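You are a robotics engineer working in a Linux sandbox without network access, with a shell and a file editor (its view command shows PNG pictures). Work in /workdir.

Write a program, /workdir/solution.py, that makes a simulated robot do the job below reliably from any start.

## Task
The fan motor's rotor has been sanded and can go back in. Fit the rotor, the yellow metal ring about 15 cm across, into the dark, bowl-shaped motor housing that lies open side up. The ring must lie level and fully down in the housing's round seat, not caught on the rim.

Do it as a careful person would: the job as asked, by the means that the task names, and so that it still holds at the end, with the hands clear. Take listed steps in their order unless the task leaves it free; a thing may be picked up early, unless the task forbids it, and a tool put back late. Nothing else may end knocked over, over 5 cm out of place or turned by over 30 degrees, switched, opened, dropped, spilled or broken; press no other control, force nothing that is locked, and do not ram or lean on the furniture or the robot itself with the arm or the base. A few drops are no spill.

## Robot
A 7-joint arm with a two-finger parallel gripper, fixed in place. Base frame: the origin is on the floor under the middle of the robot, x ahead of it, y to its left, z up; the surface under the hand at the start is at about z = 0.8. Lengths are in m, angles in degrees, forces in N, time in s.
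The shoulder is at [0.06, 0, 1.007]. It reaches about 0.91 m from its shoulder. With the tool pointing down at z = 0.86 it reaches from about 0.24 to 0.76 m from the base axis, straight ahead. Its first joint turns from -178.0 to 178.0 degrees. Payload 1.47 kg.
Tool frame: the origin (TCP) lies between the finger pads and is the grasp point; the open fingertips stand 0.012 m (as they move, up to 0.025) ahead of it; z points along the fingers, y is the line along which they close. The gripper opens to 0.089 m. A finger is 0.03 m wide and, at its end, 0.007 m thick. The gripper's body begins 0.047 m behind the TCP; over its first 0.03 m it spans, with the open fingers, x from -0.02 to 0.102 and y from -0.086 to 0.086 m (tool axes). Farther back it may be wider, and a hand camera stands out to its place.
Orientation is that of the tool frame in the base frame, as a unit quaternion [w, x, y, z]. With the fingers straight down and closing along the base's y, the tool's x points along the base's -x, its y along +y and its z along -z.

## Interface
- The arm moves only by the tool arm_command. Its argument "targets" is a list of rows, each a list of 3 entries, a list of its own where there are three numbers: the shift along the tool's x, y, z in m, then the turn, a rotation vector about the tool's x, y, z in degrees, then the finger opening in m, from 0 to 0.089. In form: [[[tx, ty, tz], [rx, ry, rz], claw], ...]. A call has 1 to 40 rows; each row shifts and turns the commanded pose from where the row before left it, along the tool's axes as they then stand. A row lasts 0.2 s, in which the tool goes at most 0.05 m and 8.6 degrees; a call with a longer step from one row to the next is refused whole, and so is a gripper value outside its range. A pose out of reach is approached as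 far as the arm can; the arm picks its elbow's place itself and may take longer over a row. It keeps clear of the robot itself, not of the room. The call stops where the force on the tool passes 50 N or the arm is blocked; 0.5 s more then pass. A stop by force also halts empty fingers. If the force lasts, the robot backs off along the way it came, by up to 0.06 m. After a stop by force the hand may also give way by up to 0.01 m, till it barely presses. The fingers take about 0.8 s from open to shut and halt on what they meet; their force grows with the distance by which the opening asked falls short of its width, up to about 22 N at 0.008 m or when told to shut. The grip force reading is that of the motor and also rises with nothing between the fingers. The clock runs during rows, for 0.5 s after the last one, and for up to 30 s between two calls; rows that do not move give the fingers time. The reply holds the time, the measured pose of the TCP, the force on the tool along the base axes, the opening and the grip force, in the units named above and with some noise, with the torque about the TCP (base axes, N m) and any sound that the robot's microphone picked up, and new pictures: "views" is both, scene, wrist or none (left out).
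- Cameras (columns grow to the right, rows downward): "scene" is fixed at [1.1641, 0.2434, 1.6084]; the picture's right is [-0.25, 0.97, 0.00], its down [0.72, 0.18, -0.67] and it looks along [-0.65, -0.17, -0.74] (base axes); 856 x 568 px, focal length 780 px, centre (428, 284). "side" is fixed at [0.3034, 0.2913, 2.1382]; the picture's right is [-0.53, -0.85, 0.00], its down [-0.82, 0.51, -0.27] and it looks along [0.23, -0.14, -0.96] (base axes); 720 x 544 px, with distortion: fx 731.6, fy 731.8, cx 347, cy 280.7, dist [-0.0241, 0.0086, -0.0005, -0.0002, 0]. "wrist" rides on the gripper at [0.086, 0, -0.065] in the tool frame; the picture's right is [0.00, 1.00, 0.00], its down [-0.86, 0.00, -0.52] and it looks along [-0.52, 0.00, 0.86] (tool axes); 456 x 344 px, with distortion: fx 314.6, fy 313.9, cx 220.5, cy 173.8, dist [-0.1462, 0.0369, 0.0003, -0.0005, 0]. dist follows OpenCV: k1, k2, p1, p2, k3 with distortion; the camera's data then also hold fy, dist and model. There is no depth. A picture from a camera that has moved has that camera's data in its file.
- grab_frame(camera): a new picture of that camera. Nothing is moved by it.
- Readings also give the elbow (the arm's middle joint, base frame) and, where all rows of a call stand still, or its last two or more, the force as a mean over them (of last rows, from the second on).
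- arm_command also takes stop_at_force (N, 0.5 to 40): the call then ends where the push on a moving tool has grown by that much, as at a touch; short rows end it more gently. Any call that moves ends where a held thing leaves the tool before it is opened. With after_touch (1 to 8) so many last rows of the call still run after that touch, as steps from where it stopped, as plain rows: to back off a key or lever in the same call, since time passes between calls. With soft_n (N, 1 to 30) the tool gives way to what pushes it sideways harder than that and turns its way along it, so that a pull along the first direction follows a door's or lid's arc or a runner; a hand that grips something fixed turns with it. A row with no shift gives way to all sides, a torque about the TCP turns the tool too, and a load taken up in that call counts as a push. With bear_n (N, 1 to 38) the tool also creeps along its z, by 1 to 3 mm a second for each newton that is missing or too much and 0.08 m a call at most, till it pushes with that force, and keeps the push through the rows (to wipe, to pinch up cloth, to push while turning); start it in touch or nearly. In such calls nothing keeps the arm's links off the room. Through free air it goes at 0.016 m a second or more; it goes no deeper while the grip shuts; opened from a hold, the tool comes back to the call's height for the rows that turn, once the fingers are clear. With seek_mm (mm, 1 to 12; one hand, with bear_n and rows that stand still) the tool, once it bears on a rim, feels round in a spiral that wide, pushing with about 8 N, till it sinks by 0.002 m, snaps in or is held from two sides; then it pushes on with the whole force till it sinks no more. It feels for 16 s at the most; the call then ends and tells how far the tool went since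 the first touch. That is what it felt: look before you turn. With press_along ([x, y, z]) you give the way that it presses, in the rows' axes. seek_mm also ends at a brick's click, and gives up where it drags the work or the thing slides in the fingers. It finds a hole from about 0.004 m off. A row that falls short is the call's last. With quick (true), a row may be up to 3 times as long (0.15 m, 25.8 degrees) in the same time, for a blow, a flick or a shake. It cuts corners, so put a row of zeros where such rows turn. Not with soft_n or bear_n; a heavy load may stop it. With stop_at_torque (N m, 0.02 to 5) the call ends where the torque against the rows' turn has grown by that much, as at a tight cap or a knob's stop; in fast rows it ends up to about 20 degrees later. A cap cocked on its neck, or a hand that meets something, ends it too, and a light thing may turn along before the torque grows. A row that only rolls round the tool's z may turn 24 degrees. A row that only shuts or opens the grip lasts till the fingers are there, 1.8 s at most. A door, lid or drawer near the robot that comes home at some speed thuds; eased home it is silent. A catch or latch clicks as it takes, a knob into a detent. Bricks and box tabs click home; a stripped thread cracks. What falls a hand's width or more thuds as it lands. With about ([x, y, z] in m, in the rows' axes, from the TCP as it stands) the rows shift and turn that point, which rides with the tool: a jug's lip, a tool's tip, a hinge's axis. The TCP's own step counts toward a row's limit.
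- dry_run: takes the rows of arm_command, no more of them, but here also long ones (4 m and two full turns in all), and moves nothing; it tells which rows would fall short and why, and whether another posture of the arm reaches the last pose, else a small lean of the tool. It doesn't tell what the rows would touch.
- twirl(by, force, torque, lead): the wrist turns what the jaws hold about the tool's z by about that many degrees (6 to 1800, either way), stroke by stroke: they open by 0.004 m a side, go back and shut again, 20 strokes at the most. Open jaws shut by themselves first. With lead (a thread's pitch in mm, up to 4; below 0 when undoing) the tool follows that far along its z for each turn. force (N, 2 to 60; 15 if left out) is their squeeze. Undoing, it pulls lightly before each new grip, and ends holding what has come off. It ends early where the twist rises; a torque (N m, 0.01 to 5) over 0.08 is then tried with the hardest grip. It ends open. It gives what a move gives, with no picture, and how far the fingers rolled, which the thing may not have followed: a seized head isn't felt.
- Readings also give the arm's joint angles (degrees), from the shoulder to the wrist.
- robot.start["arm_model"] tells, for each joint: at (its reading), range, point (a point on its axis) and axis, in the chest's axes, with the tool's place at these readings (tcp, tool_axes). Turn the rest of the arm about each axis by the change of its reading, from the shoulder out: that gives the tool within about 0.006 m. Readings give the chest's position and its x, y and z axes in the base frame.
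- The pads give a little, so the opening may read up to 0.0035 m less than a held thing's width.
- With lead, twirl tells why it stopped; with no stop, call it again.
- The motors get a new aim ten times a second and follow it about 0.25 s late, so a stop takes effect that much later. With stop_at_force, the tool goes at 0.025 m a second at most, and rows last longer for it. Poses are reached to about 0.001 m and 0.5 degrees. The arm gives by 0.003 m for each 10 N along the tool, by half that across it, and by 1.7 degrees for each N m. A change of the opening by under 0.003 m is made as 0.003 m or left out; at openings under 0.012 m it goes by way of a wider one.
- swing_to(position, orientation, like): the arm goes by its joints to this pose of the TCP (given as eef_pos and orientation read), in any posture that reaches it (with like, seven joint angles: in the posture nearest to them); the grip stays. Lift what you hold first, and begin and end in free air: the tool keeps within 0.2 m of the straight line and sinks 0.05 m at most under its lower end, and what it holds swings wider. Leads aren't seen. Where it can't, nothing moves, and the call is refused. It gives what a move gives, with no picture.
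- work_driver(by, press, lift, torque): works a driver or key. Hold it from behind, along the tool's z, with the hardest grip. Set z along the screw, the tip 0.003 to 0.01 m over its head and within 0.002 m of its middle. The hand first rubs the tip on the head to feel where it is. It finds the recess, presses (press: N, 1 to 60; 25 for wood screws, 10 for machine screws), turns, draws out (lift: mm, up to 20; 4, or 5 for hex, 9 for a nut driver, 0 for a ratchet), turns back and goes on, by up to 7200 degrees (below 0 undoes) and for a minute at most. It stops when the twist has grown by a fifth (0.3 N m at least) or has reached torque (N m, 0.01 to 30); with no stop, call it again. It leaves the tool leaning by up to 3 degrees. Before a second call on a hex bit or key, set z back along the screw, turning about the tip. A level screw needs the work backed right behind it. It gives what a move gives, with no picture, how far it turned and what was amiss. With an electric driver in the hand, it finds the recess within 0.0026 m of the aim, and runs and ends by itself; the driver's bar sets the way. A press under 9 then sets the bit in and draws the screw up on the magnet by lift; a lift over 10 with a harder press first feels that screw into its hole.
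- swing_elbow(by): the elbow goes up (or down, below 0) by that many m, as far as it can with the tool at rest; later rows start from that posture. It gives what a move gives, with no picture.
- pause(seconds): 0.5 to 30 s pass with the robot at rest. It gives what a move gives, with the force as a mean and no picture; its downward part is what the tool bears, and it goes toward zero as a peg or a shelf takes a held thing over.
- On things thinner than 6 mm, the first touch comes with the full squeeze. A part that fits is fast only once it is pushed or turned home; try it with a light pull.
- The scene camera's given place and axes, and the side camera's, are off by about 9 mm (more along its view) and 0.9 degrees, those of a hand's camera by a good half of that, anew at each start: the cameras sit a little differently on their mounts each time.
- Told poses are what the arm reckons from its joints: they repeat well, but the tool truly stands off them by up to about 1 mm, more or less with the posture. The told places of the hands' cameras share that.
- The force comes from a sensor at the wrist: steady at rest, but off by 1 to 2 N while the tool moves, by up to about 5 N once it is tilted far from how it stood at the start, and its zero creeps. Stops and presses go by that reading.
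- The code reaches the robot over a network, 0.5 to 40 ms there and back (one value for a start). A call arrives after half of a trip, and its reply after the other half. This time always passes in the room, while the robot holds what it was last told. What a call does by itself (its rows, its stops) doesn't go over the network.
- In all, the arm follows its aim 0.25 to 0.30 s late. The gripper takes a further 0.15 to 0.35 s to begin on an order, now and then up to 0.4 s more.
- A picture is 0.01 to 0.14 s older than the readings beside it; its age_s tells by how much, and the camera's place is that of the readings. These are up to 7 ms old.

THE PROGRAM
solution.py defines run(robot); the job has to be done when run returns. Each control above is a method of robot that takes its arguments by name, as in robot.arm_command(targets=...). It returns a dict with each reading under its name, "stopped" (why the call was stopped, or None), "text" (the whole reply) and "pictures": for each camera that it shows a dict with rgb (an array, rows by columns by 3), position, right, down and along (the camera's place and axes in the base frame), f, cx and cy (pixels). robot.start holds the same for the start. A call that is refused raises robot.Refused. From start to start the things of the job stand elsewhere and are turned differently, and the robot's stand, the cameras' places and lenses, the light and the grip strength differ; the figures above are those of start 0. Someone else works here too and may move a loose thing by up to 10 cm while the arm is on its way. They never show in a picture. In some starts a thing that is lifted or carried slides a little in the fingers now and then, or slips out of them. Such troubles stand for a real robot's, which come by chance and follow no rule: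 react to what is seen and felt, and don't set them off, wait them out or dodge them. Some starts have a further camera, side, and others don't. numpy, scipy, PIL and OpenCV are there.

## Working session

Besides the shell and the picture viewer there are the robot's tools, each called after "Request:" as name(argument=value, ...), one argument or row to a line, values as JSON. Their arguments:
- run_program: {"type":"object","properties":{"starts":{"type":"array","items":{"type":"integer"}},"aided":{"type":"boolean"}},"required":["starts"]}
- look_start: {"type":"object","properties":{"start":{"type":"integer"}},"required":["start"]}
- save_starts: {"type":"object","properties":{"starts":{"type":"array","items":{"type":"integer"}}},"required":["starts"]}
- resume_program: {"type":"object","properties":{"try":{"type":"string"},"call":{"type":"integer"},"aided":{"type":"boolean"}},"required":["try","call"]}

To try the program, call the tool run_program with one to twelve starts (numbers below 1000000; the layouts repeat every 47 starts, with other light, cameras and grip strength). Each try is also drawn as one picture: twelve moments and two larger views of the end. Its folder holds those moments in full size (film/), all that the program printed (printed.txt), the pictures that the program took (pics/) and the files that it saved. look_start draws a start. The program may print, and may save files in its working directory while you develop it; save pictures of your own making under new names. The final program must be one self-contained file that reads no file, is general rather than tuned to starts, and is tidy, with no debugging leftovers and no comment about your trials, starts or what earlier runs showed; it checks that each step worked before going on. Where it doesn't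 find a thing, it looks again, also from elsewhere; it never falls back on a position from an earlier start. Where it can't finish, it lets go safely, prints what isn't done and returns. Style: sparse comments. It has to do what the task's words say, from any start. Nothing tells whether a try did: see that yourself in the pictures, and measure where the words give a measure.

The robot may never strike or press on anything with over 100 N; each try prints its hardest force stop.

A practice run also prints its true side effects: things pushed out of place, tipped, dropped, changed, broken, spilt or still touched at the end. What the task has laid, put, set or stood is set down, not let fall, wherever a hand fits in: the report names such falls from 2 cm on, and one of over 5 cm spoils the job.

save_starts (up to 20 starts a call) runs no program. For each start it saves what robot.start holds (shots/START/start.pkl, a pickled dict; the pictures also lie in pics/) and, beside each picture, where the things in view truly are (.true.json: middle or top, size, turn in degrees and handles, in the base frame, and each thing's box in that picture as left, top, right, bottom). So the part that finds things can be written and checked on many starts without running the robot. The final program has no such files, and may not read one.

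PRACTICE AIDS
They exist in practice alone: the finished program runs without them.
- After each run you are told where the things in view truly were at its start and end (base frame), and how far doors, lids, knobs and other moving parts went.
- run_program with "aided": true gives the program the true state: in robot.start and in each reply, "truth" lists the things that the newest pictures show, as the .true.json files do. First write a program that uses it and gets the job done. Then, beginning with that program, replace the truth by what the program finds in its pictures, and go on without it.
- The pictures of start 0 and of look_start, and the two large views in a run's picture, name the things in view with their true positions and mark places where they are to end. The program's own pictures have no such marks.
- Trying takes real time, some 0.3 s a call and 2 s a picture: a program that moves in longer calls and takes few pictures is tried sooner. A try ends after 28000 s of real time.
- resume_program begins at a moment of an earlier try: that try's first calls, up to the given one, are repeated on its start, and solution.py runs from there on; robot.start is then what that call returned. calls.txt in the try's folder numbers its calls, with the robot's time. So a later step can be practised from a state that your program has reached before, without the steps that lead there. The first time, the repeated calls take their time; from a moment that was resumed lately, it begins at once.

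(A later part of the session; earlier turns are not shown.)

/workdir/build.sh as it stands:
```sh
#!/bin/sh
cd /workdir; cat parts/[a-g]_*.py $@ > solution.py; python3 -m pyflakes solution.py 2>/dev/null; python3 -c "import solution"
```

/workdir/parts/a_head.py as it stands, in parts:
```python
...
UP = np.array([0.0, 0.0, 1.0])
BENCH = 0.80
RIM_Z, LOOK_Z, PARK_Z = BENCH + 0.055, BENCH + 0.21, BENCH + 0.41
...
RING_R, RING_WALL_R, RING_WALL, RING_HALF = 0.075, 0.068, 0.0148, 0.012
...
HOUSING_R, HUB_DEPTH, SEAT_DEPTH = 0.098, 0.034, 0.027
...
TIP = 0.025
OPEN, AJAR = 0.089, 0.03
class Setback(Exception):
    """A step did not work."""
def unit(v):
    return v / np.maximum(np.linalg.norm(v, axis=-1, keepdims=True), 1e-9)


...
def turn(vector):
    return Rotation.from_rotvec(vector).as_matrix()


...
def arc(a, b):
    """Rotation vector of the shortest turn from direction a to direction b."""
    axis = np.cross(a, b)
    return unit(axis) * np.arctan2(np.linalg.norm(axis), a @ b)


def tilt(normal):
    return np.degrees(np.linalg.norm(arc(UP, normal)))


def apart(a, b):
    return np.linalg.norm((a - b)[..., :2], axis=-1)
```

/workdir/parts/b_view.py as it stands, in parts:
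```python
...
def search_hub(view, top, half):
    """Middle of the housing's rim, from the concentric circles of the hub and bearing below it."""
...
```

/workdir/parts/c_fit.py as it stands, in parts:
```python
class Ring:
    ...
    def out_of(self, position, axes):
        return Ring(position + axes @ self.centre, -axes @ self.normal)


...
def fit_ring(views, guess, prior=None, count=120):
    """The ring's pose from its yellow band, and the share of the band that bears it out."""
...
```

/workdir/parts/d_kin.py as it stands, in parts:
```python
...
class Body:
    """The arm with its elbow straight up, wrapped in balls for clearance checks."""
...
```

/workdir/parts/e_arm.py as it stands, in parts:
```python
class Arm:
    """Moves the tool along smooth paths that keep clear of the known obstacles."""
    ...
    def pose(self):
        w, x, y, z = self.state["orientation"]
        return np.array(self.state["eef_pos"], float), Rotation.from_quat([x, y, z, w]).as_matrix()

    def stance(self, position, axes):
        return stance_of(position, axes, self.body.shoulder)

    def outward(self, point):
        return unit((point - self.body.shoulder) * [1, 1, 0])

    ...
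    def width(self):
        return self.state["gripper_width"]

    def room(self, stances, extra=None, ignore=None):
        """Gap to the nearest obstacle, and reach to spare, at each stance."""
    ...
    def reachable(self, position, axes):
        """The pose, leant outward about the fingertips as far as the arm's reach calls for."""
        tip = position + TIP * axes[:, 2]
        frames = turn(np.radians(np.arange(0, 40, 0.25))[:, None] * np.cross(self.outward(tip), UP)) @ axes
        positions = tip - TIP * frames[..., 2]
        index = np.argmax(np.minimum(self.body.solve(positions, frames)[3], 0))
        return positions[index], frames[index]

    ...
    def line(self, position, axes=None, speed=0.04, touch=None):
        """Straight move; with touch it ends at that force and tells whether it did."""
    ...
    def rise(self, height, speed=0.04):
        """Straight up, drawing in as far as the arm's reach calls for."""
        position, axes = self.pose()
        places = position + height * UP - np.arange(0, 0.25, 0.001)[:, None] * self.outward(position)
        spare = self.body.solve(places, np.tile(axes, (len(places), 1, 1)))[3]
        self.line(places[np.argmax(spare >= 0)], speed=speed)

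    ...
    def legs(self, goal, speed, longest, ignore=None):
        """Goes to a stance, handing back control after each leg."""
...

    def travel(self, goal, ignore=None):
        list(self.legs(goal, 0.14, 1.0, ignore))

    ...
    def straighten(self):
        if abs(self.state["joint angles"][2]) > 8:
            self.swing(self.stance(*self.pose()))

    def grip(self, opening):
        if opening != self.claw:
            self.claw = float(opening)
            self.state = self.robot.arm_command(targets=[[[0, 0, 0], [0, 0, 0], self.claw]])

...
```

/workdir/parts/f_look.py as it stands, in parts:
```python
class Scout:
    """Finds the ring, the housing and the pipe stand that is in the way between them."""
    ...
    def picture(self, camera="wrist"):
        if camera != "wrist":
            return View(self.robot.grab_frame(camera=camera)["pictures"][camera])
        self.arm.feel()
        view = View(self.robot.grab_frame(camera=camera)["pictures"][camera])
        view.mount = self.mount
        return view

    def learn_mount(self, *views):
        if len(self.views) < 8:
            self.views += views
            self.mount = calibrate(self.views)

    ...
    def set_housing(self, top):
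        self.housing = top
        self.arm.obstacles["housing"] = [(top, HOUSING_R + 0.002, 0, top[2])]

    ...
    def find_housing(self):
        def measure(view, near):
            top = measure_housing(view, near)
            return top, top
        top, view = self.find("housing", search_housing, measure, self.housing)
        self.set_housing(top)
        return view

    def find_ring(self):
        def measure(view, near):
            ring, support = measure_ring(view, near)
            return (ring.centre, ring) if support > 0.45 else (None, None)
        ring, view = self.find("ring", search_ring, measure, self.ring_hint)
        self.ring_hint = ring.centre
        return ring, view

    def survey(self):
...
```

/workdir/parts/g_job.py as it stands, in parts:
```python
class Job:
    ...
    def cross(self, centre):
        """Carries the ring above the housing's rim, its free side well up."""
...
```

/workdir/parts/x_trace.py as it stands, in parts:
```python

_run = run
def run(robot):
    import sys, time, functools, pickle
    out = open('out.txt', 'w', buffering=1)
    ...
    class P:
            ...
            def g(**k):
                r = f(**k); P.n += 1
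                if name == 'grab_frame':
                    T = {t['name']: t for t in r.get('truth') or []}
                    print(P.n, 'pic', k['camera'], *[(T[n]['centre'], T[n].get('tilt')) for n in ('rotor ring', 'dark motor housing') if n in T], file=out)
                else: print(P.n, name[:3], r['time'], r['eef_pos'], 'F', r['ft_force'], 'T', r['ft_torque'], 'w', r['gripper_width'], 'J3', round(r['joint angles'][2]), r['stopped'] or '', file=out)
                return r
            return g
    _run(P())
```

Request:
resume_program(
  try="009_start2",
  call=179,
  aided=true,
)

```text
start 2: the program ran to its end; ended at 353 s after 25 calls; force stops 0; side effects: none; picture: runs/011_start2/film.png
truly, at the start (base frame, m): rotor ring middle [0.001, -0.787, 0.815], turned 0.0 degrees; rotor seat of the housing top [0.388, -0.576, 0.828], turned 0.0 degrees
truly, at the end (base frame, m): rotor ring middle [0.394, -0.588, 0.847], turned 22.0 degrees; rotor seat of the housing top [0.397, -0.592, 0.828], turned 0.0 degrees; dark motor housing middle [0.397, -0.592, 0.827], turned 0.0 degrees; old ball bearing middle [0.397, -0.592, 0.816], turned 0.0 degrees; red nozzle cap middle [0.335, -0.726, 0.939], turned 0.0 degrees; tan oil bottle middle [0.335, -0.726, 0.859], turned 0.0 degrees; small brass nut middle [0.408, -0.826, 0.802], turned 10.0 degrees; white terminal link middle [0.426, -0.831, 0.801], turned -25.0 degrees; black stator lead middle [0.315, -0.845, 0.856]; jaw of the red combination pliers middle [0.184, -0.699, 0.81], turned to 0.0 degrees (shut 0.0, open 32.0); red combination pliers middle [0.166, -0.693, 0.81], turned -148.0 degrees; white wire curl middle [0.154, -0.681, 0.804], turned 0.0 degrees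; dark grey water bottle middle [0.435, -0.887, 0.929], turned 0.0 degrees; black taped joint middle [0.147, -0.665, 0.809], turned -15.0 degrees; grey vent grille middle [0.588, -0.813, 0.815], turned 0.0 degrees; wound stator middle [0.333, -0.873, 0.872], turned -14.0 degrees
truly, parts that move: jaw of the red combination pliers turns from 0 (shut) to 32 (open) degrees: 0 at the start, 0 to 0 on the way, 0 at the end
[0.39, -0.583, 0.847] 8 [0.393, -0.587, 0.827] 0 [ 0.3679 -0.5913  1.0331] [0.1, 0.4, 0.1]
False
[0.39, -0.583, 0.847] 8 [0.393, -0.587, 0.827] 0 [ 0.4184 -0.6213  0.8238] [-0.6, 0.3, 0.6]
[0.39, -0.583, 0.847] 8 [0.393, -0.587, 0.827] 0 [ 0.423  -0.6275  0.8227] [-0.7, 0.3, 0.4]
[0.39, -0.583, 0.847] 8 [0.393, -0.587, 0.827] 0 [ 0.4249 -0.6291  0.8232] [-0.8, 0.5, -0.1]
[0.39, -0.583, 0.847] 8 [0.393, -0.587, 0.827] 0 [ 0.4256 -0.631   0.8245] [-0.5, 0.5, 0.3]
[0.39, -0.583, 0.847] 8 [0.393, -0.587, 0.827] 0 [ 0.4262 -0.6312  0.8264] [-2.7, 2.2, -0.6]
[0.391, -0.583, 0.847] 8 [0.393, -0.588, 0.827] 0 [ 0.4269 -0.632   0.8282] [-2.9, 3.3, -1.3]
[0.392, -0.586, 0.847] 8 [0.395, -0.59, 0.828] 0 [ 0.4287 -0.6347  0.8288] [-1.2, 2.4, -5.7]
[0.394, -0.588, 0.847] 8 [0.397, -0.592, 0.827] 0 [ 0.4296 -0.6358  0.832 ] [-0.6, 0.1, 0.4]
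[0.394, -0.588, 0.847] 8 [0.397, -0.592, 0.827] 0 [ 0.4303 -0.6364  0.8307] [-1.8, 2.6, 1.7]
[0.394, -0.588, 0.847] 8 [0.397, -0.592, 0.827] 0 [ 0.4208 -0.6238  0.828 ] [-0.8, 0.5, 0.5]
[0.394, -0.588, 0.847] 8 [0.397, -0.592, 0.827] 0 [ 0.4213 -0.6241  0.8786] [-1.2, 0.0, 0.0]
```

```bash
cd /workdir && cat > parts/x_push.py <<'E'

def tr(r,name='rotor ring'):
    for t in r.get('truth') or []:
        if t['name']==name: return t
def run(robot):
    j=Job(robot); a=j.arm
    def pic():
        r=robot.grab_frame(camera='wrist'); t,h=tr(r),tr(r,'dark motor housing'); p,R=a.pose()
        print(t['centre'],t['tilt'],t['foot_top_z'],h['centre'],h['tilt'],np.round((p+R@[0,0,TIP])[2],4),a.state['ft_force'],a.width())
        return np.array(t['centre']),np.array(h['centre'])
    C,H=pic(); w=unit((H-C)*[1,1,0]); a.grip(0.026)
    R=np.c_[np.cross(UP,-w),-w,-UP]@turn([np.radians(-8),0,0])
    def at(r,z): return (C-r*w)*[1,1,0]+z*UP-R@[0,0,TIP],R
    a.travel(a.stance(*at(0.068,0.88))); print(a.line(*at(0.068,0.843),speed=0.008,touch=3)); pic(); a.grip(0); pic()
    for r,z in ((0.068,0.858),(0.068,0.862),(0.068,0.866),(0.068,0.87),(0.065,0.87),(0.062,0.87),(0.062,0.856)):
        a.line(*at(r,z),speed=0.006); pic()
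    a.grip(0.03); a.rise(0.05); pic()
E
./build.sh parts/x_push.py
```

```text
(no output)
```

Request:
resume_program(
  try="009_start2",
  call=179,
  aided=true,
)

```text
start 2: the program ran to its end; ended at 351 s after 24 calls; force stops 0; side effects: none; picture: runs/012_start2/film.png
truly, at the start (base frame, m): rotor ring middle [0.001, -0.787, 0.815], turned 0.0 degrees; rotor seat of the housing top [0.388, -0.576, 0.828], turned 0.0 degrees
truly, at the end (base frame, m): rotor ring middle [0.393, -0.586, 0.846], turned 22.0 degrees; rotor seat of the housing top [0.396, -0.589, 0.828], turned -1.0 degrees; dark motor housing middle [0.396, -0.589, 0.827], turned -1.0 degrees; old ball bearing middle [0.396, -0.589, 0.816], turned -1.0 degrees; red nozzle cap middle [0.335, -0.726, 0.939], turned 0.0 degrees; tan oil bottle middle [0.335, -0.726, 0.859], turned 0.0 degrees; red combination pliers middle [0.166, -0.693, 0.81], turned -148.0 degrees; jaw of the red combination pliers middle [0.184, -0.699, 0.81], turned to 0.0 degrees (shut 0.0, open 32.0); black taped joint middle [0.147, -0.665, 0.809], turned -15.0 degrees; white wire curl middle [0.154, -0.681, 0.804], turned 0.0 degrees; steel pipe stand middle [0.075, -0.576, 0.953], turned 0.0 degrees; black stator lead middle [0.315, -0.845, 0.856]; small brass nut middle [0.408, -0.826, 0.802], turned 10.0 degrees; torn cardboard scrap middle [0.144, -0.748, 0.805], turned 0.0 degrees; white terminal link middle [0.426, -0.831, 0.801], turned -25.0 degrees; wound stator middle [0.333, -0.873, 0.872], turned -14.0 degrees
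truly, parts that move: jaw of the red combination pliers turns from 0 (shut) to 32 (open) degrees: 0 at the start, 0 to 0 on the way, 0 at the end
[0.39, -0.583, 0.847] 8 [0.822, 0.871] [0.393, -0.587, 0.827] 0 1.0326 [0.1, 0.4, 0.1] 0.0888
True
[0.39, -0.583, 0.847] 8 [0.822, 0.871] [0.393, -0.587, 0.827] 0 0.8526 [0.0, 0.8, 0.5] 0.0256
[0.39, -0.582, 0.847] 8 [0.822, 0.871] [0.392, -0.586, 0.827] 0 0.8535 [0.1, -1.0, 2.0] 0.0149
[0.389, -0.581, 0.847] 8 [0.822, 0.871] [0.392, -0.585, 0.828] 0 0.8538 [-0.3, -0.7, -5.1] 0.0149
[0.39, -0.581, 0.851] 12 [0.821, 0.881] [0.392, -0.584, 0.831] 4 0.8629 [0.7, -0.6, -8.0] 0.0151
[0.39, -0.581, 0.852] 14 [0.82, 0.885] [0.391, -0.583, 0.833] 5 0.8666 [-0.1, -0.2, -7.0] 0.0151
[0.389, -0.58, 0.854] 15 [0.82, 0.888] [0.391, -0.582, 0.834] 7 0.8698 [0.3, 0.3, -6.5] 0.0151
[0.39, -0.582, 0.854] 15 [0.82, 0.889] [0.392, -0.584, 0.834] 7 0.8706 [-0.6, 2.1, -5.7] 0.0156
[0.393, -0.585, 0.854] 15 [0.819, 0.889] [0.395, -0.587, 0.834] 7 0.8701 [-0.7, 2.1, -5.0] 0.0156
[0.394, -0.586, 0.847] 9 [0.82, 0.874] [0.396, -0.589, 0.827] 0 0.8573 [-1.4, 3.4, -1.8] 0.0149
[0.393, -0.586, 0.846] 8 [0.821, 0.871] [0.396, -0.589, 0.827] 0 0.9081 [0.2, 0.3, 0.0] 0.0295
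```

```bash
cd /workdir && python3 - <<'E'
s=open('parts/x_push.py').read()
a=s.index("    for r,z in"); b=s.index("    a.grip(0.03); a.rise")
s=s[:a]+'''    p,R=a.pose(); c=p+R@[-0.015,0.01,TIP]
    for ang in (-6,-12,-18,-24):
        Q=turn(np.radians(-ang)*R[:,1]); a.line(c+Q@(p-c)-0.0005*UP,Q@R,speed=0.015); pic()
    a.line(p+0.009*UP,R,speed=0.03); pic()
    R=np.c_[np.cross(UP,-w),-w,-UP]@turn([np.radians(3),0,0])
    a.line(*at(0.068,0.864),speed=0.03); pic()
    a.line(*at(0.062,0.864),speed=0.01); pic()
    a.line(*at(0.062,0.855),speed=0.01); pic()
'''+s[b:]
open('parts/x_push.py','w').write(s)
E
./build.sh parts/x_push.py
```

```text
(no output)
```

Request:
resume_program(
  try="009_start2",
  call=179,
  aided=true,
)

```text
start 2: the program ran to its end; ended at 356 s after 26 calls; force stops 0; side effects: none; picture: runs/013_start2/film.png
truly, at the start (base frame, m): rotor ring middle [0.001, -0.787, 0.815], turned 0.0 degrees; rotor seat of the housing top [0.388, -0.576, 0.828], turned 0.0 degrees
truly, at the end (base frame, m): rotor ring middle [0.392, -0.587, 0.847], turned 23.0 degrees; rotor seat of the housing top [0.396, -0.591, 0.828], turned 2.0 degrees; dark motor housing middle [0.396, -0.591, 0.827], turned 2.0 degrees; old ball bearing middle [0.396, -0.591, 0.816], turned 2.0 degrees; red nozzle cap middle [0.335, -0.726, 0.939], turned 0.0 degrees; tan oil bottle middle [0.335, -0.726, 0.859], turned 0.0 degrees; red combination pliers middle [0.166, -0.693, 0.81], turned -148.0 degrees; jaw of the red combination pliers middle [0.184, -0.699, 0.81], turned to 0.0 degrees (shut 0.0, open 32.0); black taped joint middle [0.147, -0.665, 0.809], turned -15.0 degrees; white wire curl middle [0.154, -0.681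, 0.804], turned 0.0 degrees; steel pipe stand middle [0.075, -0.576, 0.953], turned 0.0 degrees; black stator lead middle [0.315, -0.845, 0.856]; torn cardboard scrap middle [0.144, -0.748, 0.805], turned 0.0 degrees; small brass nut middle [0.408, -0.826, 0.802], turned 10.0 degrees; white terminal link middle [0.426, -0.831, 0.801], turned -25.0 degrees; wound stator middle [0.333, -0.873, 0.872], turned -14.0 degrees
truly, parts that move: jaw of the red combination pliers turns from 0 (shut) to 32 (open) degrees: 0 at the start, 0 to 0 on the way, 0 at the end
[0.39, -0.583, 0.847] 8 [0.822, 0.871] [0.393, -0.587, 0.827] 0 1.0326 [0.1, 0.4, 0.1] 0.0888
True
[0.39, -0.583, 0.847] 8 [0.822, 0.871] [0.393, -0.587, 0.827] 0 0.8526 [0.0, 0.8, 0.5] 0.0256
[0.39, -0.582, 0.847] 8 [0.822, 0.871] [0.392, -0.586, 0.827] 0 0.8535 [0.4, -1.1, 1.8] 0.0149
[0.39, -0.582, 0.847] 8 [0.822, 0.871] [0.392, -0.586, 0.827] 0 0.855 [-0.2, -0.1, 2.5] 0.0149
[0.39, -0.582, 0.847] 8 [0.822, 0.871] [0.393, -0.586, 0.827] 0 0.8564 [-0.9, 0.5, 4.4] 0.0149
[0.39, -0.582, 0.847] 9 [0.821, 0.873] [0.393, -0.586, 0.827] 0 0.8582 [-3.5, -1.1, 4.7] 0.0149
[0.393, -0.58, 0.846] 9 [0.821, 0.872] [0.396, -0.585, 0.827] 0 0.8597 [-2.5, -3.3, 4.7] 0.0139
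[0.393, -0.579, 0.847] 8 [0.823, 0.872] [0.397, -0.583, 0.827] 0 0.8628 [-0.3, -2.1, 4.0] 0.0096
[0.392, -0.578, 0.848] 7 [0.825, 0.871] [0.396, -0.582, 0.828] 1 0.8637 [4.3, -2.3, 4.5] 0.0096
[0.393, -0.58, 0.847] 8 [0.822, 0.872] [0.396, -0.583, 0.827] 0 0.8641 [1.8, 6.5, 6.9] 0.0096
[0.392, -0.587, 0.847] 8 [0.822, 0.872] [0.396, -0.591, 0.827] 0 0.8641 [-0.8, 8.8, 19.9] 0.0096
[0.392, -0.587, 0.847] 9 [0.82, 0.874] [0.396, -0.591, 0.827] 0 0.9018 [-0.1, 0.3, -0.3] 0.0304
```

```bash
cd /workdir && cat > parts/g_job.py <<'E'
class Job:
    CARRY_Z, CROSS_Z = BENCH + 0.035, RIM_Z + 0.012
    FINGER_CORNERS = np.array(list(product((-0.015, 0.015), (-0.022, -0.015, 0.015, 0.022), [TIP])))

    def __init__(self, robot):
        self.arm = Arm(robot)
        self.scout = Scout(robot, self.arm)
        self.surveyed = self.housing_known = False
        self.bad_grips = []
        self.wall_depth = self.pitch = self.droop = 0.0

    def offset(self, ring):
        return apart(ring.centre, self.scout.housing)

    def is_seated(self, ring):
        raised = ring.centre[2] - RING_HALF - (RIM_Z - SEAT_DEPTH)
        return tilt(ring.normal) < 3 and self.offset(ring) < 0.006 and abs(raised) < 0.008

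    def floor(self, points):
        radii = apart(points, self.scout.housing)
        return np.select([radii < RING_R, radii < HOUSING_R + 0.004], [RIM_Z - SEAT_DEPTH, RIM_Z - 0.002], BENCH)

    def choose_grasp(self, ring):
        """Tool pose astride the ring's wall, fingertips level with its underside, and the depth that is barred."""
        arm, best = self.arm, (np.inf, None, None, None)
        for angle, pitch in product(range(-70, 101, 5), (0, -8, 8, -16, 16)):
            spoke = turn(arc(UP, ring.normal)) @ turn(np.radians(angle) * UP) @ -arm.outward(ring.centre)
            tip = ring.centre + RING_WALL_R * spoke - RING_HALF * ring.normal
            axes = turn(np.radians(pitch) * spoke) @ np.c_[np.cross(ring.normal, spoke), spoke, -ring.normal]
            position, axes = arm.reachable(tip - TIP * axes[:, 2], axes)
            corners = position + self.FINGER_CORNERS @ axes.T
            barred = max(0, (self.floor(corners) - corners[:, 2]).max())
            stance = arm.stance(position + (barred + 0.014) * UP, axes)
            (gap,), (spare,) = arm.room(stance, Body.SPREAD[:0])
            headroom = (position[2] + Body.HAND[1:, :3] @ axes[2] - Body.HAND[1:, 3]).min() - BENCH
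            skew, roll = np.degrees(np.arcsin(np.abs(ring.normal @ axes[:, :2])))
            cost = (0.03 * abs(angle) + 0.7 * roll + 0.08 * skew ** 2 + 1500 * barred + 200 * max(0.03 - gap, 0)
                    + 6 * sum(apart(tip, other) < 0.03 for other in self.bad_grips))
            possible = min(gap, headroom) > 0.003 and spare > -0.01 and stance[1] > 0.22 and abs(stance[3]) < 2.85
            if possible and barred < 0.014 and cost < best[0]:
                best = cost, position, axes, barred
        if best[1] is None:
            raise Setback("the fingers have no room at the ring")
        return best[1:]

    def pick(self, ring, view):
        arm, scout, normal = self.arm, self.scout, ring.normal
        position, axes, barred = self.choose_grasp(ring)
        arm.straighten()
        arm.grip(AJAR)
        arm.travel(arm.stance(*arm.reachable(position + 0.045 * normal, axes)))
        close = scout.picture()
        scout.learn_mount(view, close)
        still, support = fit_ring([close], ring)
        if support < 0.15 or apart(still.centre, ring.centre) > 0.012:
            raise Setback("the ring is no longer where it was seen")
        position = position + fit_ring([view, close], ring)[0].centre - ring.centre
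        self.bad_grips.append(position + TIP * axes[:, 2])
        arm.line(*arm.reachable(position + 0.034 * normal, axes), speed=0.02)
        if arm.line(*arm.reachable(position + (barred + 0.007) * normal, axes), speed=0.012, touch=4):
            raise Setback("the fingers met something beside the ring")
        touched = arm.line(position - 0.005 * normal, axes, speed=0.005, touch=3)
        short = (arm.pose()[0] - position) @ normal
        arm.grip(0)
        if not RING_WALL - 0.0015 < arm.width() < RING_WALL + 0.005:
            raise Setback("the fingers did not close on the ring's core")
        self.bad_grips.pop()
        self.wall_depth = TIP - RING_HALF + (0.0005 if touched and tilt(normal) < 2 else short)
        self.pitch = -np.arcsin(normal @ axes[:, 0])
        self.sense_hold()

    def sense_hold(self):
        """Updates how the ring hangs in the hand; as it droops, it prises the fingers apart."""
        arm = self.arm
        self.droop = np.clip(1 + 5000 * (arm.width() - RING_WALL), 1.5, 12)
        hang = self.hang()
        arm.held = Ring([0, 0, self.wall_depth] - RING_WALL_R * hang[:, 1], hang[:, 2])
        if arm.width() < RING_WALL - 0.0015:
            raise Setback("the ring slid to the fingertips")

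    def check_hold(self, droop):
        self.sense_hold()
        if self.droop > droop:
            raise Setback("the ring slid in the fingers")

    def hang(self):
        return turn([0, self.pitch, 0]) @ turn([-np.radians(self.droop), 0, 0])

    def holding(self):
        return self.arm.held.out_of(*self.arm.pose())

    def pose_for(self, height, slope, stand_off=None):
        """Tool pose with the fingertips at a height and the ring's free side raised by slope degrees.

        The ring stays where it is, or goes to stand_off short of the housing's middle.
        """
        arm = self.arm
        if stand_off is None:
            centre, spoke = self.holding().centre, unit(arm.pose()[1] @ self.hang()[:, 1] * [1, 1, 0])
        else:
            spoke = -arm.outward(self.scout.housing)
            centre = self.scout.housing + stand_off * spoke
        axes = np.c_[np.cross(UP, spoke), spoke, -UP] @ turn([np.radians(slope), 0, 0]) @ self.hang().T
        position = centre - axes @ arm.held.centre
        position[2] = height - max(TIP, self.wall_depth + RING_HALF) * axes[2, 2]
        return arm.reachable(position, axes)

    def bring(self):
        """Carries the ring low over the bench, to short of the housing."""
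        arm = self.arm
        arm.line(*self.pose_for(self.CARRY_Z, 2), speed=0.025)
        self.check_hold(8)
        stand_off = np.clip(apart(self.scout.housing, arm.body.shoulder) - 0.36, 0.2, 0.25)
        for _ in arm.legs(arm.stance(*self.pose_for(self.CARRY_Z, 2, stand_off)), 0.08, 0.14):
            self.check_hold(8)
        self.check_hold(4.5)

    def cross(self):
        """Lifts the ring above the housing's rim and takes it across, its free side well up till that is over."""
        arm, self.housing_known = self.arm, False
        arm.line(*self.pose_for(max(self.CROSS_Z, arm.pose()[0][2] - TIP + 0.005), 6), speed=0.035)
        for stand_off in (0.185, 0.16):
            if self.offset(self.holding()) > stand_off + 0.005:
                self.check_hold(6.5)
                arm.travel(arm.stance(*self.pose_for(self.CROSS_Z, 6, stand_off)), 0.07, "housing")
        self.check_hold(8 if self.offset(self.holding()) > 0.14 else np.inf)
        arm.travel(arm.stance(*self.pose_for(self.CROSS_Z - 0.002, 1, 0)), 0.07, "housing")

    def insert(self):
        """Dips the ring's free side into the seat, rests the fingers on the rim and lets the ring settle."""
        arm, scout = self.arm, self.scout
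        view = scout.picture()
        top, score = search_hub(view, scout.housing, 0.012)
        if score < 0.4:
            top, score = search_hub(view, scout.housing, 0.035)
        if score < 0.22:
            raise Setback("the housing is no longer where it was seen")
        scout.set_housing(top)
        self.sense_hold()
        arm.line(*self.pose_for(RIM_Z + 0.007, 0, 0), speed=0.02)
        arm.line(*self.pose_for(RIM_Z + 0.003, -9, 0), speed=0.016)
        arm.line(*self.pose_for(RIM_Z - 0.008, -9, 0), speed=0.005, touch=2)
        scout.ring_hint, arm.held = self.holding().centre, None
        arm.grip(arm.width() - 0.0025)

    def let_go(self):
        """Sets a held ring down on the bench, opens the fingers and lifts the hand clear."""
        arm, scout = self.arm, self.scout
        try:
            if arm.held and arm.width() > 0.006:
                if self.offset(self.holding()) < 0.18:
                    arm.travel(arm.stance(*self.pose_for(self.CROSS_Z, 2, 0.2)), 0.07, "housing")
                arm.line(*self.pose_for(BENCH - 0.004, 1.5 - self.droop), speed=0.02, touch=6)
        except Setback as setback:
            print(f"While setting it down, {setback}.")
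        if arm.held:
            scout.ring_hint, arm.held = self.holding().centre, None
        arm.grip(max(arm.claw, AJAR))
        position, axes = arm.pose()
        if position[2] < LOOK_Z - 0.07:
            arm.line(*arm.reachable(position - 0.04 * axes[:, 2], axes))
            arm.rise(max(0.0, LOOK_Z - 0.1 - position[2]), 0.08)

    def attempt(self):
        """One round of looking and, unless the ring is seen in its seat, of fitting it."""
        scout = self.scout
        if not self.surveyed:
            scout.survey()
        elif not self.housing_known:
            scout.find_housing()
        self.surveyed = self.housing_known = True
        ring, view = scout.find_ring()
        if self.is_seated(ring):
            return True
        self.pick(ring, view)
        if apart(ring.centre, scout.housing - 0.15 * self.arm.outward(scout.housing)) > 0.13 < self.offset(ring) - 0.06:
            self.bring()
        self.cross()
        self.insert()
        return False


def run(robot):
    job = Job(robot)
    for _ in range(30):
        try:
            if job.attempt():
                print("The rotor lies level and fully down in the housing's seat.")
                return
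        except (Setback, robot.Refused) as setback:
            print(f"Trying again: {setback}.")
        job.let_go()
    print("Not done: the rotor was not seen lying in the housing's seat.")
E
python3 - <<'E'
s=open('/workdir/parts/e_arm.py').read()
s=s.replace('''    def travel(self, goal, ignore=None):
        list(self.legs(goal, 0.14, 1.0, ignore))''','''    def travel(self, goal, speed=0.14, ignore=None):
        list(self.legs(goal, speed, 7 * speed, ignore))''')
open('/workdir/parts/e_arm.py','w').write(s)
s=open('/workdir/parts/x_trace.py').read()
s=s.replace("    _run(P())","    if QUIET: sys.stdout = out\n    _run(P())").replace("_run = run\n","_run = run\nQUIET = True\n")
open('/workdir/parts/x_trace.py','w').write(s)
E
cat > parts/x_drop.py <<'E'


def run(robot):
    job = Job(robot); arm = job.arm
    rng = np.random.default_rng(int(abs(robot.start['eef_pos'][0]) * 1e4))
    drops = sorted(np.r_[rng.uniform(0.08, 0.17, 2), rng.uniform(0.035, 0.08, 1), rng.uniform(0.004, 0.035, 3)])
    log = open('drop.txt', 'w', buffering=1)
    def truth(tag):
        T = {t['name']: t for t in robot.grab_frame(camera='side')['truth']}
        T.update({t['name']: t for t in robot.grab_frame(camera='wrist')['truth']})
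        r, h = T.get('rotor ring'), T.get('dark motor housing')
        if r and h:
            d = np.array(r['centre']) - h['centre']; o = arm.outward(np.array(h['centre']))
            print(tag, 'off %.0f %.0f' % (-1e3 * d @ o, 1e3 * d @ np.cross(UP, o)), 'z', r['foot_top_z'], 't', r['tilt'], 'H', h['centre'], h['tilt'], h['yaw'], file=log)
    cross = job.cross
    def drop():
        if not drops: return cross()
        job.housing_known = False
        arm.line(*job.pose_for(max(job.CROSS_Z, arm.pose()[0][2] - TIP + 0.005), 6), speed=0.035)
        job.sense_hold(); truth('  lifted w%.1f' % (arm.width() * 1e3)); d = drops.pop()
        arm.travel(arm.stance(*job.pose_for(job.CROSS_Z, 1 + 5 * d / 0.16, d)), 0.07, 'housing')
        job.scout.ring_hint, arm.held = job.holding().centre, None
        arm.grip(0.026); arm.rise(0.05); truth('drop %.0f' % (d * 1e3)); raise Setback('drop')
    job.cross = drop
    fails = 0
    while fails < 5:
        try:
            if job.attempt(): truth('done'); return
        except (Setback, robot.Refused) as e:
            if str(e) != 'drop': fails += 1; print('  ', e, file=log)
        job.let_go()
E
./build.sh parts/x_drop.py parts/x_trace.py
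```

```text
(no output)
```

Request:
run_program(
  starts=[0,3,6,15],
  aided=true,
)

```text
start 0: the program ran to its end; ended at 465 s after 312 calls; force stops 0; side effects: none; picture: runs/014_start0/film.png
truly, at the start (base frame, m): rotor ring middle [0.787, -0.049, 0.815], turned 90.0 degrees; rotor seat of the housing top [0.576, 0.338, 0.828], turned 90.0 degrees; steel pipe stand middle [0.576, 0.025, 0.953], turned 90.0 degrees; dark motor housing middle [0.576, 0.338, 0.827], turned 90.0 degrees; old ball bearing middle [0.576, 0.338, 0.816], turned 90.0 degrees; red nozzle cap middle [0.726, 0.285, 0.939], turned 90.0 degrees; tan oil bottle middle [0.726, 0.285, 0.859], turned 90.0 degrees
truly, at the end (base frame, m): rotor ring middle [0.557, 0.322, 0.84], turned 159.0 degrees; rotor seat of the housing top [0.558, 0.322, 0.828], turned 78.0 degrees; red nozzle cap middle [0.726, 0.285, 0.939], turned 90.0 degrees; dark motor housing middle [0.558, 0.322, 0.827], turned 78.0 degrees; old ball bearing middle [0.558, 0.322, 0.816], turned 78.0 degrees; tan oil bottle middle [0.726, 0.285, 0.859], turned 90.0 degrees; steel pipe stand middle [0.576, 0.025, 0.953], turned 90.0 degrees; jaw of the red combination pliers middle [0.699, 0.134, 0.81], turned to -0.0 degrees (shut 0.0, open 32.0); red combination pliers middle [0.693, 0.117, 0.81], turned -58.0 degrees; black taped joint middle [0.665, 0.097, 0.809], turned 75.0 degrees; black stator lead middle [0.845, 0.265, 0.856]; blue bottle cap middle [0.886, 0.385, 1.052], turned 90.0 degrees; dark grey water bottle middle [0.886, 0.385, 0.929], turned 90.0 degrees; white terminal link middle [0.831, 0.377, 0.801], turned 65.0 degrees; wound stator middle [0.873, 0.283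, 0.872], turned 76.0 degrees; torn cardboard scrap middle [0.748, 0.094, 0.805], turned 90.0 degrees
truly, parts that move: jaw of the red combination pliers turns from 0 (shut) to 32 (open) degrees: -0 at the start, -0 to -0 on the way, -0 at the end; jaw of the old red pliers turns from 0 (shut) to 32 (open) degrees: 0 at the start, 0 to 0 on the way, 0 at the end

start 3: the program ran to its end; ended at 359 s after 235 calls; force stops 0; side effects: none; picture: runs/014_start3/film.png
truly, at the start (base frame, m): rotor ring middle [0.787, -0.049, 0.815], turned 90.0 degrees; rotor seat of the housing top [0.576, 0.338, 0.828], turned 90.0 degrees; steel pipe stand middle [0.576, 0.025, 0.953], turned 90.0 degrees
truly, at the end (base frame, m): rotor ring middle [0.583, 0.344, 0.84], turned 146.0 degrees; rotor seat of the housing top [0.583, 0.344, 0.828], turned 89.0 degrees; red nozzle cap middle [0.726, 0.285, 0.939], turned 90.0 degrees; dark motor housing middle [0.583, 0.344, 0.827], turned 89.0 degrees; old ball bearing middle [0.583, 0.344, 0.816], turned 89.0 degrees; tan oil bottle middle [0.726, 0.285, 0.859], turned 90.0 degrees; blue bottle cap middle [0.886, 0.385, 1.052], turned 90.0 degrees; black stator lead middle [0.845, 0.265, 0.856]; jaw of the red combination pliers middle [0.699, 0.134, 0.81], turned to 0.0 degrees (shut 0.0, open 32.0); red combination pliers middle [0.693, 0.117, 0.81], turned -58.0 degrees; dark grey water bottle middle [0.886, 0.385, 0.929], turned 90.0 degrees; small brass nut middle [0.826, 0.358, 0.802], turned 100.0 degrees; steel pipe stand middle [0.575, 0.025, 0.953], turned 90.0 degrees; black taped joint middle [0.665, 0.097, 0.809], turned 75.0 degrees; white wire curl middle [0.681, 0.104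, 0.804], turned 90.0 degrees; white terminal link middle [0.831, 0.377, 0.801], turned 65.0 degrees
truly, parts that move: jaw of the red combination pliers turns from 0 (shut) to 32 (open) degrees: -0 at the start, -0 to -0 on the way, 0 at the end; jaw of the old red pliers turns from 0 (shut) to 32 (open) degrees: 0 at the start, 0 to 0 on the way, 0 at the end

start 6: the program ran to its end; ended at 423 s after 284 calls; force stops 0; side effects: none; picture: runs/014_start6/film.png
truly, at the start (base frame, m): rotor ring middle [0.787, -0.049, 0.815], turned 90.0 degrees; rotor seat of the housing top [0.576, 0.338, 0.828], turned 90.0 degrees; steel pipe stand middle [0.576, 0.025, 0.953], turned 90.0 degrees; old dusting brush middle [0.58, -0.205, 0.806], turned 52.0 degrees; knotted cable stub middle [0.568, -0.265, 0.804], turned 90.0 degrees; tangled white offcut middle [0.605, -0.246, 0.801], turned 90.0 degrees; yellow wire offcut middle [0.59, -0.262, 0.801], turned 90.0 degrees; capacitor lead middle [0.61, -0.268, 0.806]; capacitor lead middle [0.617, -0.265, 0.805]; old silver capacitor middle [0.619, -0.31, 0.813], turned 21.0 degrees; torn foil wrapper middle [0.716, -0.191, 0.813], its own corners [[0.757, -0.204, 0.82], [0.733, -0.153, 0.806], [0.676, -0.18, 0.804], [0.7, -0.231, 0.816]], 100% lying open; black taped joint middle [0.665, 0.097, 0.809], turned 75.0 degrees; small hub screw middle [0.756, -0.287, 0.863], turned 90.0 degrees; slotted blade screw middle [0.755, -0.208, 0.817], turned 90.0 degrees; white wire curl middle [0.681, 0.104, 0.804], turned 90.0 degrees; slotted blade screw middle [0.695, -0.334, 0.817], turned 90.0 degrees
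truly, at the end (base frame, m): rotor ring middle [0.56, 0.33, 0.84], turned 48.0 degrees; rotor seat of the housing top [0.561, 0.331, 0.828], turned 92.0 degrees; red nozzle cap middle [0.726, 0.285, 0.939], turned 90.0 degrees; dark motor housing middle [0.561, 0.331, 0.827], turned 92.0 degrees; old ball bearing middle [0.561, 0.331, 0.816], turned 92.0 degrees; tan oil bottle middle [0.726, 0.285, 0.859], turned 90.0 degrees; steel pipe stand middle [0.575, 0.025, 0.953], turned 90.0 degrees; jaw of the red combination pliers middle [0.699, 0.134, 0.81], turned to 0.0 degrees (shut 0.0, open 32.0); red combination pliers middle [0.693, 0.117, 0.81], turned -58.0 degrees; black taped joint middle [0.665, 0.097, 0.809], turned 75.0 degrees; black stator lead middle [0.845, 0.265, 0.856]; blue bottle cap middle [0.886, 0.385, 1.052], turned 90.0 degrees; white wire curl middle [0.681, 0.104, 0.804], turned 90.0 degrees; dark grey water bottle middle [0.886, 0.385, 0.929], turned 90.0 degrees; small brass nut middle [0.826, 0.358, 0.802], turned 100.0 degrees; white terminal link middle [0.831, 0.377, 0.801], turned 65.0 degrees
truly, parts that move: jaw of the red combination pliers turns from 0 (shut) to 32 (open) degrees: -0 at the start, -0 to -0 on the way, 0 at the end; jaw of the old red pliers turns from 0 (shut) to 32 (open) degrees: 0 at the start, 0 to 0 on the way, 0 at the end

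start 15: the program ran to its end; ended at 392 s after 262 calls; force stops 0; side effects: none; picture: runs/014_start15/film.png
truly, at the start (base frame, m): rotor ring middle [0.787, -0.049, 0.815], turned 90.0 degrees; rotor seat of the housing top [0.576, 0.338, 0.828], turned 90.0 degrees; steel pipe stand middle [0.576, 0.025, 0.953], turned 90.0 degrees; old dusting brush middle [0.58, -0.205, 0.806], turned 52.0 degrees; knotted cable stub middle [0.568, -0.265, 0.804], turned 90.0 degrees; tangled white offcut middle [0.605, -0.246, 0.801], turned 90.0 degrees; yellow wire offcut middle [0.59, -0.262, 0.801], turned 90.0 degrees; capacitor lead middle [0.61, -0.268, 0.806]; capacitor lead middle [0.617, -0.265, 0.805]; old silver capacitor middle [0.619, -0.31, 0.813], turned 21.0 degrees; torn foil wrapper middle [0.716, -0.191, 0.813], its own corners [[0.757, -0.204, 0.82], [0.733, -0.153, 0.806], [0.676, -0.18, 0.804], [0.7, -0.231, 0.816]], 100% lying open; small hub screw middle [0.756, -0.287, 0.863], turned 90.0 degrees; black taped joint middle [0.665, 0.097, 0.809], turned 75.0 degrees; slotted blade screw middle [0.755, -0.208, 0.817], turned 90.0 degrees; slotted blade screw middle [0.695, -0.334, 0.817], turned 90.0 degrees; thin green wire middle [0.599, -0.403, 0.801]
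truly, at the end (base frame, m): rotor ring middle [0.559, 0.33, 0.84], turned -73.0 degrees; rotor seat of the housing top [0.56, 0.33, 0.828], turned 91.0 degrees; red nozzle cap middle [0.726, 0.285, 0.939], turned 90.0 degrees; dark motor housing middle [0.56, 0.33, 0.827], turned 91.0 degrees; old ball bearing middle [0.56, 0.33, 0.816], turned 91.0 degrees; tan oil bottle middle [0.726, 0.285, 0.859], turned 90.0 degrees; steel pipe stand middle [0.575, 0.025, 0.953], turned 90.0 degrees; jaw of the red combination pliers middle [0.699, 0.134, 0.81], turned to -0.0 degrees (shut 0.0, open 32.0); red combination pliers middle [0.693, 0.117, 0.81], turned -58.0 degrees; black taped joint middle [0.665, 0.097, 0.809], turned 75.0 degrees; black stator lead middle [0.845, 0.265, 0.856]; white wire curl middle [0.681, 0.104, 0.804], turned 90.0 degrees; dark grey water bottle middle [0.886, 0.385, 0.929], turned 90.0 degrees; small brass nut middle [0.826, 0.358, 0.802], turned 100.0 degrees; white terminal link middle [0.831, 0.377, 0.801], turned 65.0 degrees; wound stator middle [0.873, 0.283, 0.872], turned 76.0 degrees
truly, parts that move: jaw of the red combination pliers turns from 0 (shut) to 32 (open) degrees: -0 at the start, -0 to -0 on the way, -0 at the end; jaw of the old red pliers turns from 0 (shut) to 32 (open) degrees: 0 at the start, 0 to 0 on the way, 0 at the end
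```

```bash
cd /workdir && tail -n 30 runs/014*/drop.txt
```

```text
==> runs/014_start0/drop.txt <==
  lifted w14.8 off 249 0 z [0.863, 0.908] t 5 H [0.576, 0.338, 0.827] 0 90.0
drop 156 off 153 -2 z [0.786, 0.897] t 25 H [0.577, 0.338, 0.827] 0 90.0
  lifted w14.8 off 153 -4 z [0.87, 0.909] t 6 H [0.577, 0.338, 0.827] 0 90.0
drop 100 off 113 2 z [0.788, 0.91] t 33 H [0.577, 0.338, 0.827] 0 89.0
  lifted w14.8 off 112 4 z [0.868, 0.914] t 6 H [0.577, 0.338, 0.827] 0 89.0
drop 60 off 61 2 z [0.855, 0.879] t 0 H [0.577, 0.337, 0.827] 0 89.0
  lifted w14.8 off 62 -0 z [0.868, 0.913] t 6 H [0.577, 0.337, 0.827] 0 89.0
drop 30 off 23 1 z [0.792, 0.918] t 35 H [0.564, 0.331, 0.827] 0 90.0
  lifted w14.8 off 25 1 z [0.881, 0.921] t 5 H [0.564, 0.33, 0.827] 0 90.0
drop 28 off 23 1 z [0.792, 0.918] t 35 H [0.55, 0.322, 0.827] 0 91.0
  lifted w14.8 off 26 1 z [0.883, 0.925] t 5 H [0.549, 0.321, 0.827] 0 91.0
drop 27 off 22 0 z [0.793, 0.917] t 35 H [0.536, 0.312, 0.827] 0 91.0
done off 1 1 z [0.828, 0.852] t 0 H [0.558, 0.322, 0.827] 0 78.0

==> runs/014_start15/drop.txt <==
  lifted w14.7 off 252 2 z [0.863, 0.911] t 6 H [0.576, 0.338, 0.827] 0 90.0
drop 132 off 127 4 z [0.784, 0.907] t 30 H [0.577, 0.338, 0.827] 0 90.0
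  lifted w14.7 off 126 3 z [0.866, 0.911] t 6 H [0.577, 0.338, 0.827] 0 90.0
drop 92 off 106 -6 z [0.797, 0.905] t 35 H [0.577, 0.338, 0.827] 0 90.0
  lifted w14.7 off 106 -7 z [0.865, 0.912] t 6 H [0.577, 0.338, 0.827] 0 90.0
drop 78 off 101 0 z [0.779, 0.926] t 37 H [0.577, 0.338, 0.827] 0 90.0
  lifted w14.5 off 102 -0 z [0.868, 0.909] t 6 H [0.577, 0.338, 0.827] 0 90.0
drop 20 off 14 1 z [0.806, 0.894] t 24 H [0.568, 0.334, 0.827] 0 90.0
  lifted w14.5 off 16 -0 z [0.868, 0.91] t 6 H [0.567, 0.333, 0.827] 0 89.0
drop 17 off 13 -1 z [0.804, 0.895] t 23 H [0.562, 0.33, 0.827] 0 90.0
  lifted w14.5 off 17 0 z [0.871, 0.916] t 7 H [0.562, 0.33, 0.827] 0 90.0
drop 12 off 12 -0 z [0.807, 0.892] t 21 H [0.561, 0.329, 0.827] 0 90.0
done off 1 1 z [0.828, 0.852] t 0 H [0.56, 0.33, 0.827] 0 91.0

==> runs/014_start3/drop.txt <==
  lifted w14.9 off 251 0 z [0.863, 0.909] t 6 H [0.576, 0.338, 0.827] 0 90.0
drop 128 off 119 2 z [0.783, 0.911] t 31 H [0.576, 0.337, 0.827] 0 90.0
  lifted w14.9 off 118 4 z [0.869, 0.912] t 6 H [0.576, 0.337, 0.827] 0 90.0
drop 86 off 108 -7 z [0.792, 0.908] t 35 H [0.577, 0.338, 0.827] 0 90.0
  lifted w14.9 off 106 -6 z [0.868, 0.913] t 6 H [0.577, 0.338, 0.827] 0 90.0
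drop 64 off 64 -0 z [0.855, 0.879] t 0 H [0.577, 0.339, 0.827] 0 90.0
  lifted w14.9 off 65 -0 z [0.869, 0.912] t 6 H [0.577, 0.339, 0.827] 0 90.0
drop 34 off 11 -1 z [0.804, 0.893] t 19 H [0.578, 0.339, 0.827] 0 90.0
  lifted w14.9 off 13 -1 z [0.87, 0.913] t 6 H [0.577, 0.339, 0.827] 0 90.0
drop 34 off 16 -0 z [0.796, 0.906] t 26 H [0.577, 0.339, 0.827] 0 91.0
  lifted w14.9 off 15 0 z [0.87, 0.915] t 6 H [0.575, 0.338, 0.827] 0 90.0
drop 6 off 5 -0 z [0.822, 0.872] t 7 H [0.579, 0.34, 0.827] 0 91.0
done off 0 0 z [0.828, 0.852] t 0 H [0.583, 0.344, 0.827] 0 89.0

==> runs/014_start6/drop.txt <==
  lifted w14.8 off 247 1 z [0.864, 0.909] t 6 H [0.576, 0.338, 0.827] 0 90.0
drop 148 off 130 1 z [0.786, 0.904] t 29 H [0.576, 0.338, 0.827] 0 90.0
  lifted w14.8 off 131 -0 z [0.867, 0.913] t 7 H [0.576, 0.338, 0.827] 0 90.0
drop 140 off 128 1 z [0.793, 0.897] t 29 H [0.577, 0.338, 0.827] 0 90.0
  lifted w14.8 off 129 -0 z [0.867, 0.912] t 6 H [0.577, 0.338, 0.827] 0 90.0
drop 65 off 67 2 z [0.855, 0.879] t 0 H [0.577, 0.338, 0.827] 0 90.0
  lifted w14.8 off 67 1 z [0.87, 0.917] t 6 H [0.577, 0.338, 0.827] 0 90.0
drop 29 off 16 2 z [0.793, 0.909] t 27 H [0.572, 0.334, 0.827] 0 90.0
  lifted w14.8 off 17 1 z [0.87, 0.916] t 6 H [0.571, 0.333, 0.827] 0 90.0
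drop 28 off 18 2 z [0.788, 0.916] t 31 H [0.557, 0.323, 0.827] 0 90.0
  lifted w14.8 off 20 0 z [0.875, 0.92] t 6 H [0.556, 0.323, 0.827] 0 89.0
drop 4 off 4 -0 z [0.822, 0.871] t 7 H [0.556, 0.323, 0.827] 0 89.0
   the ring slipped out of the fingers
done off 1 -0 z [0.828, 0.852] t 0 H [0.561, 0.331, 0.827] 0 92.0
```

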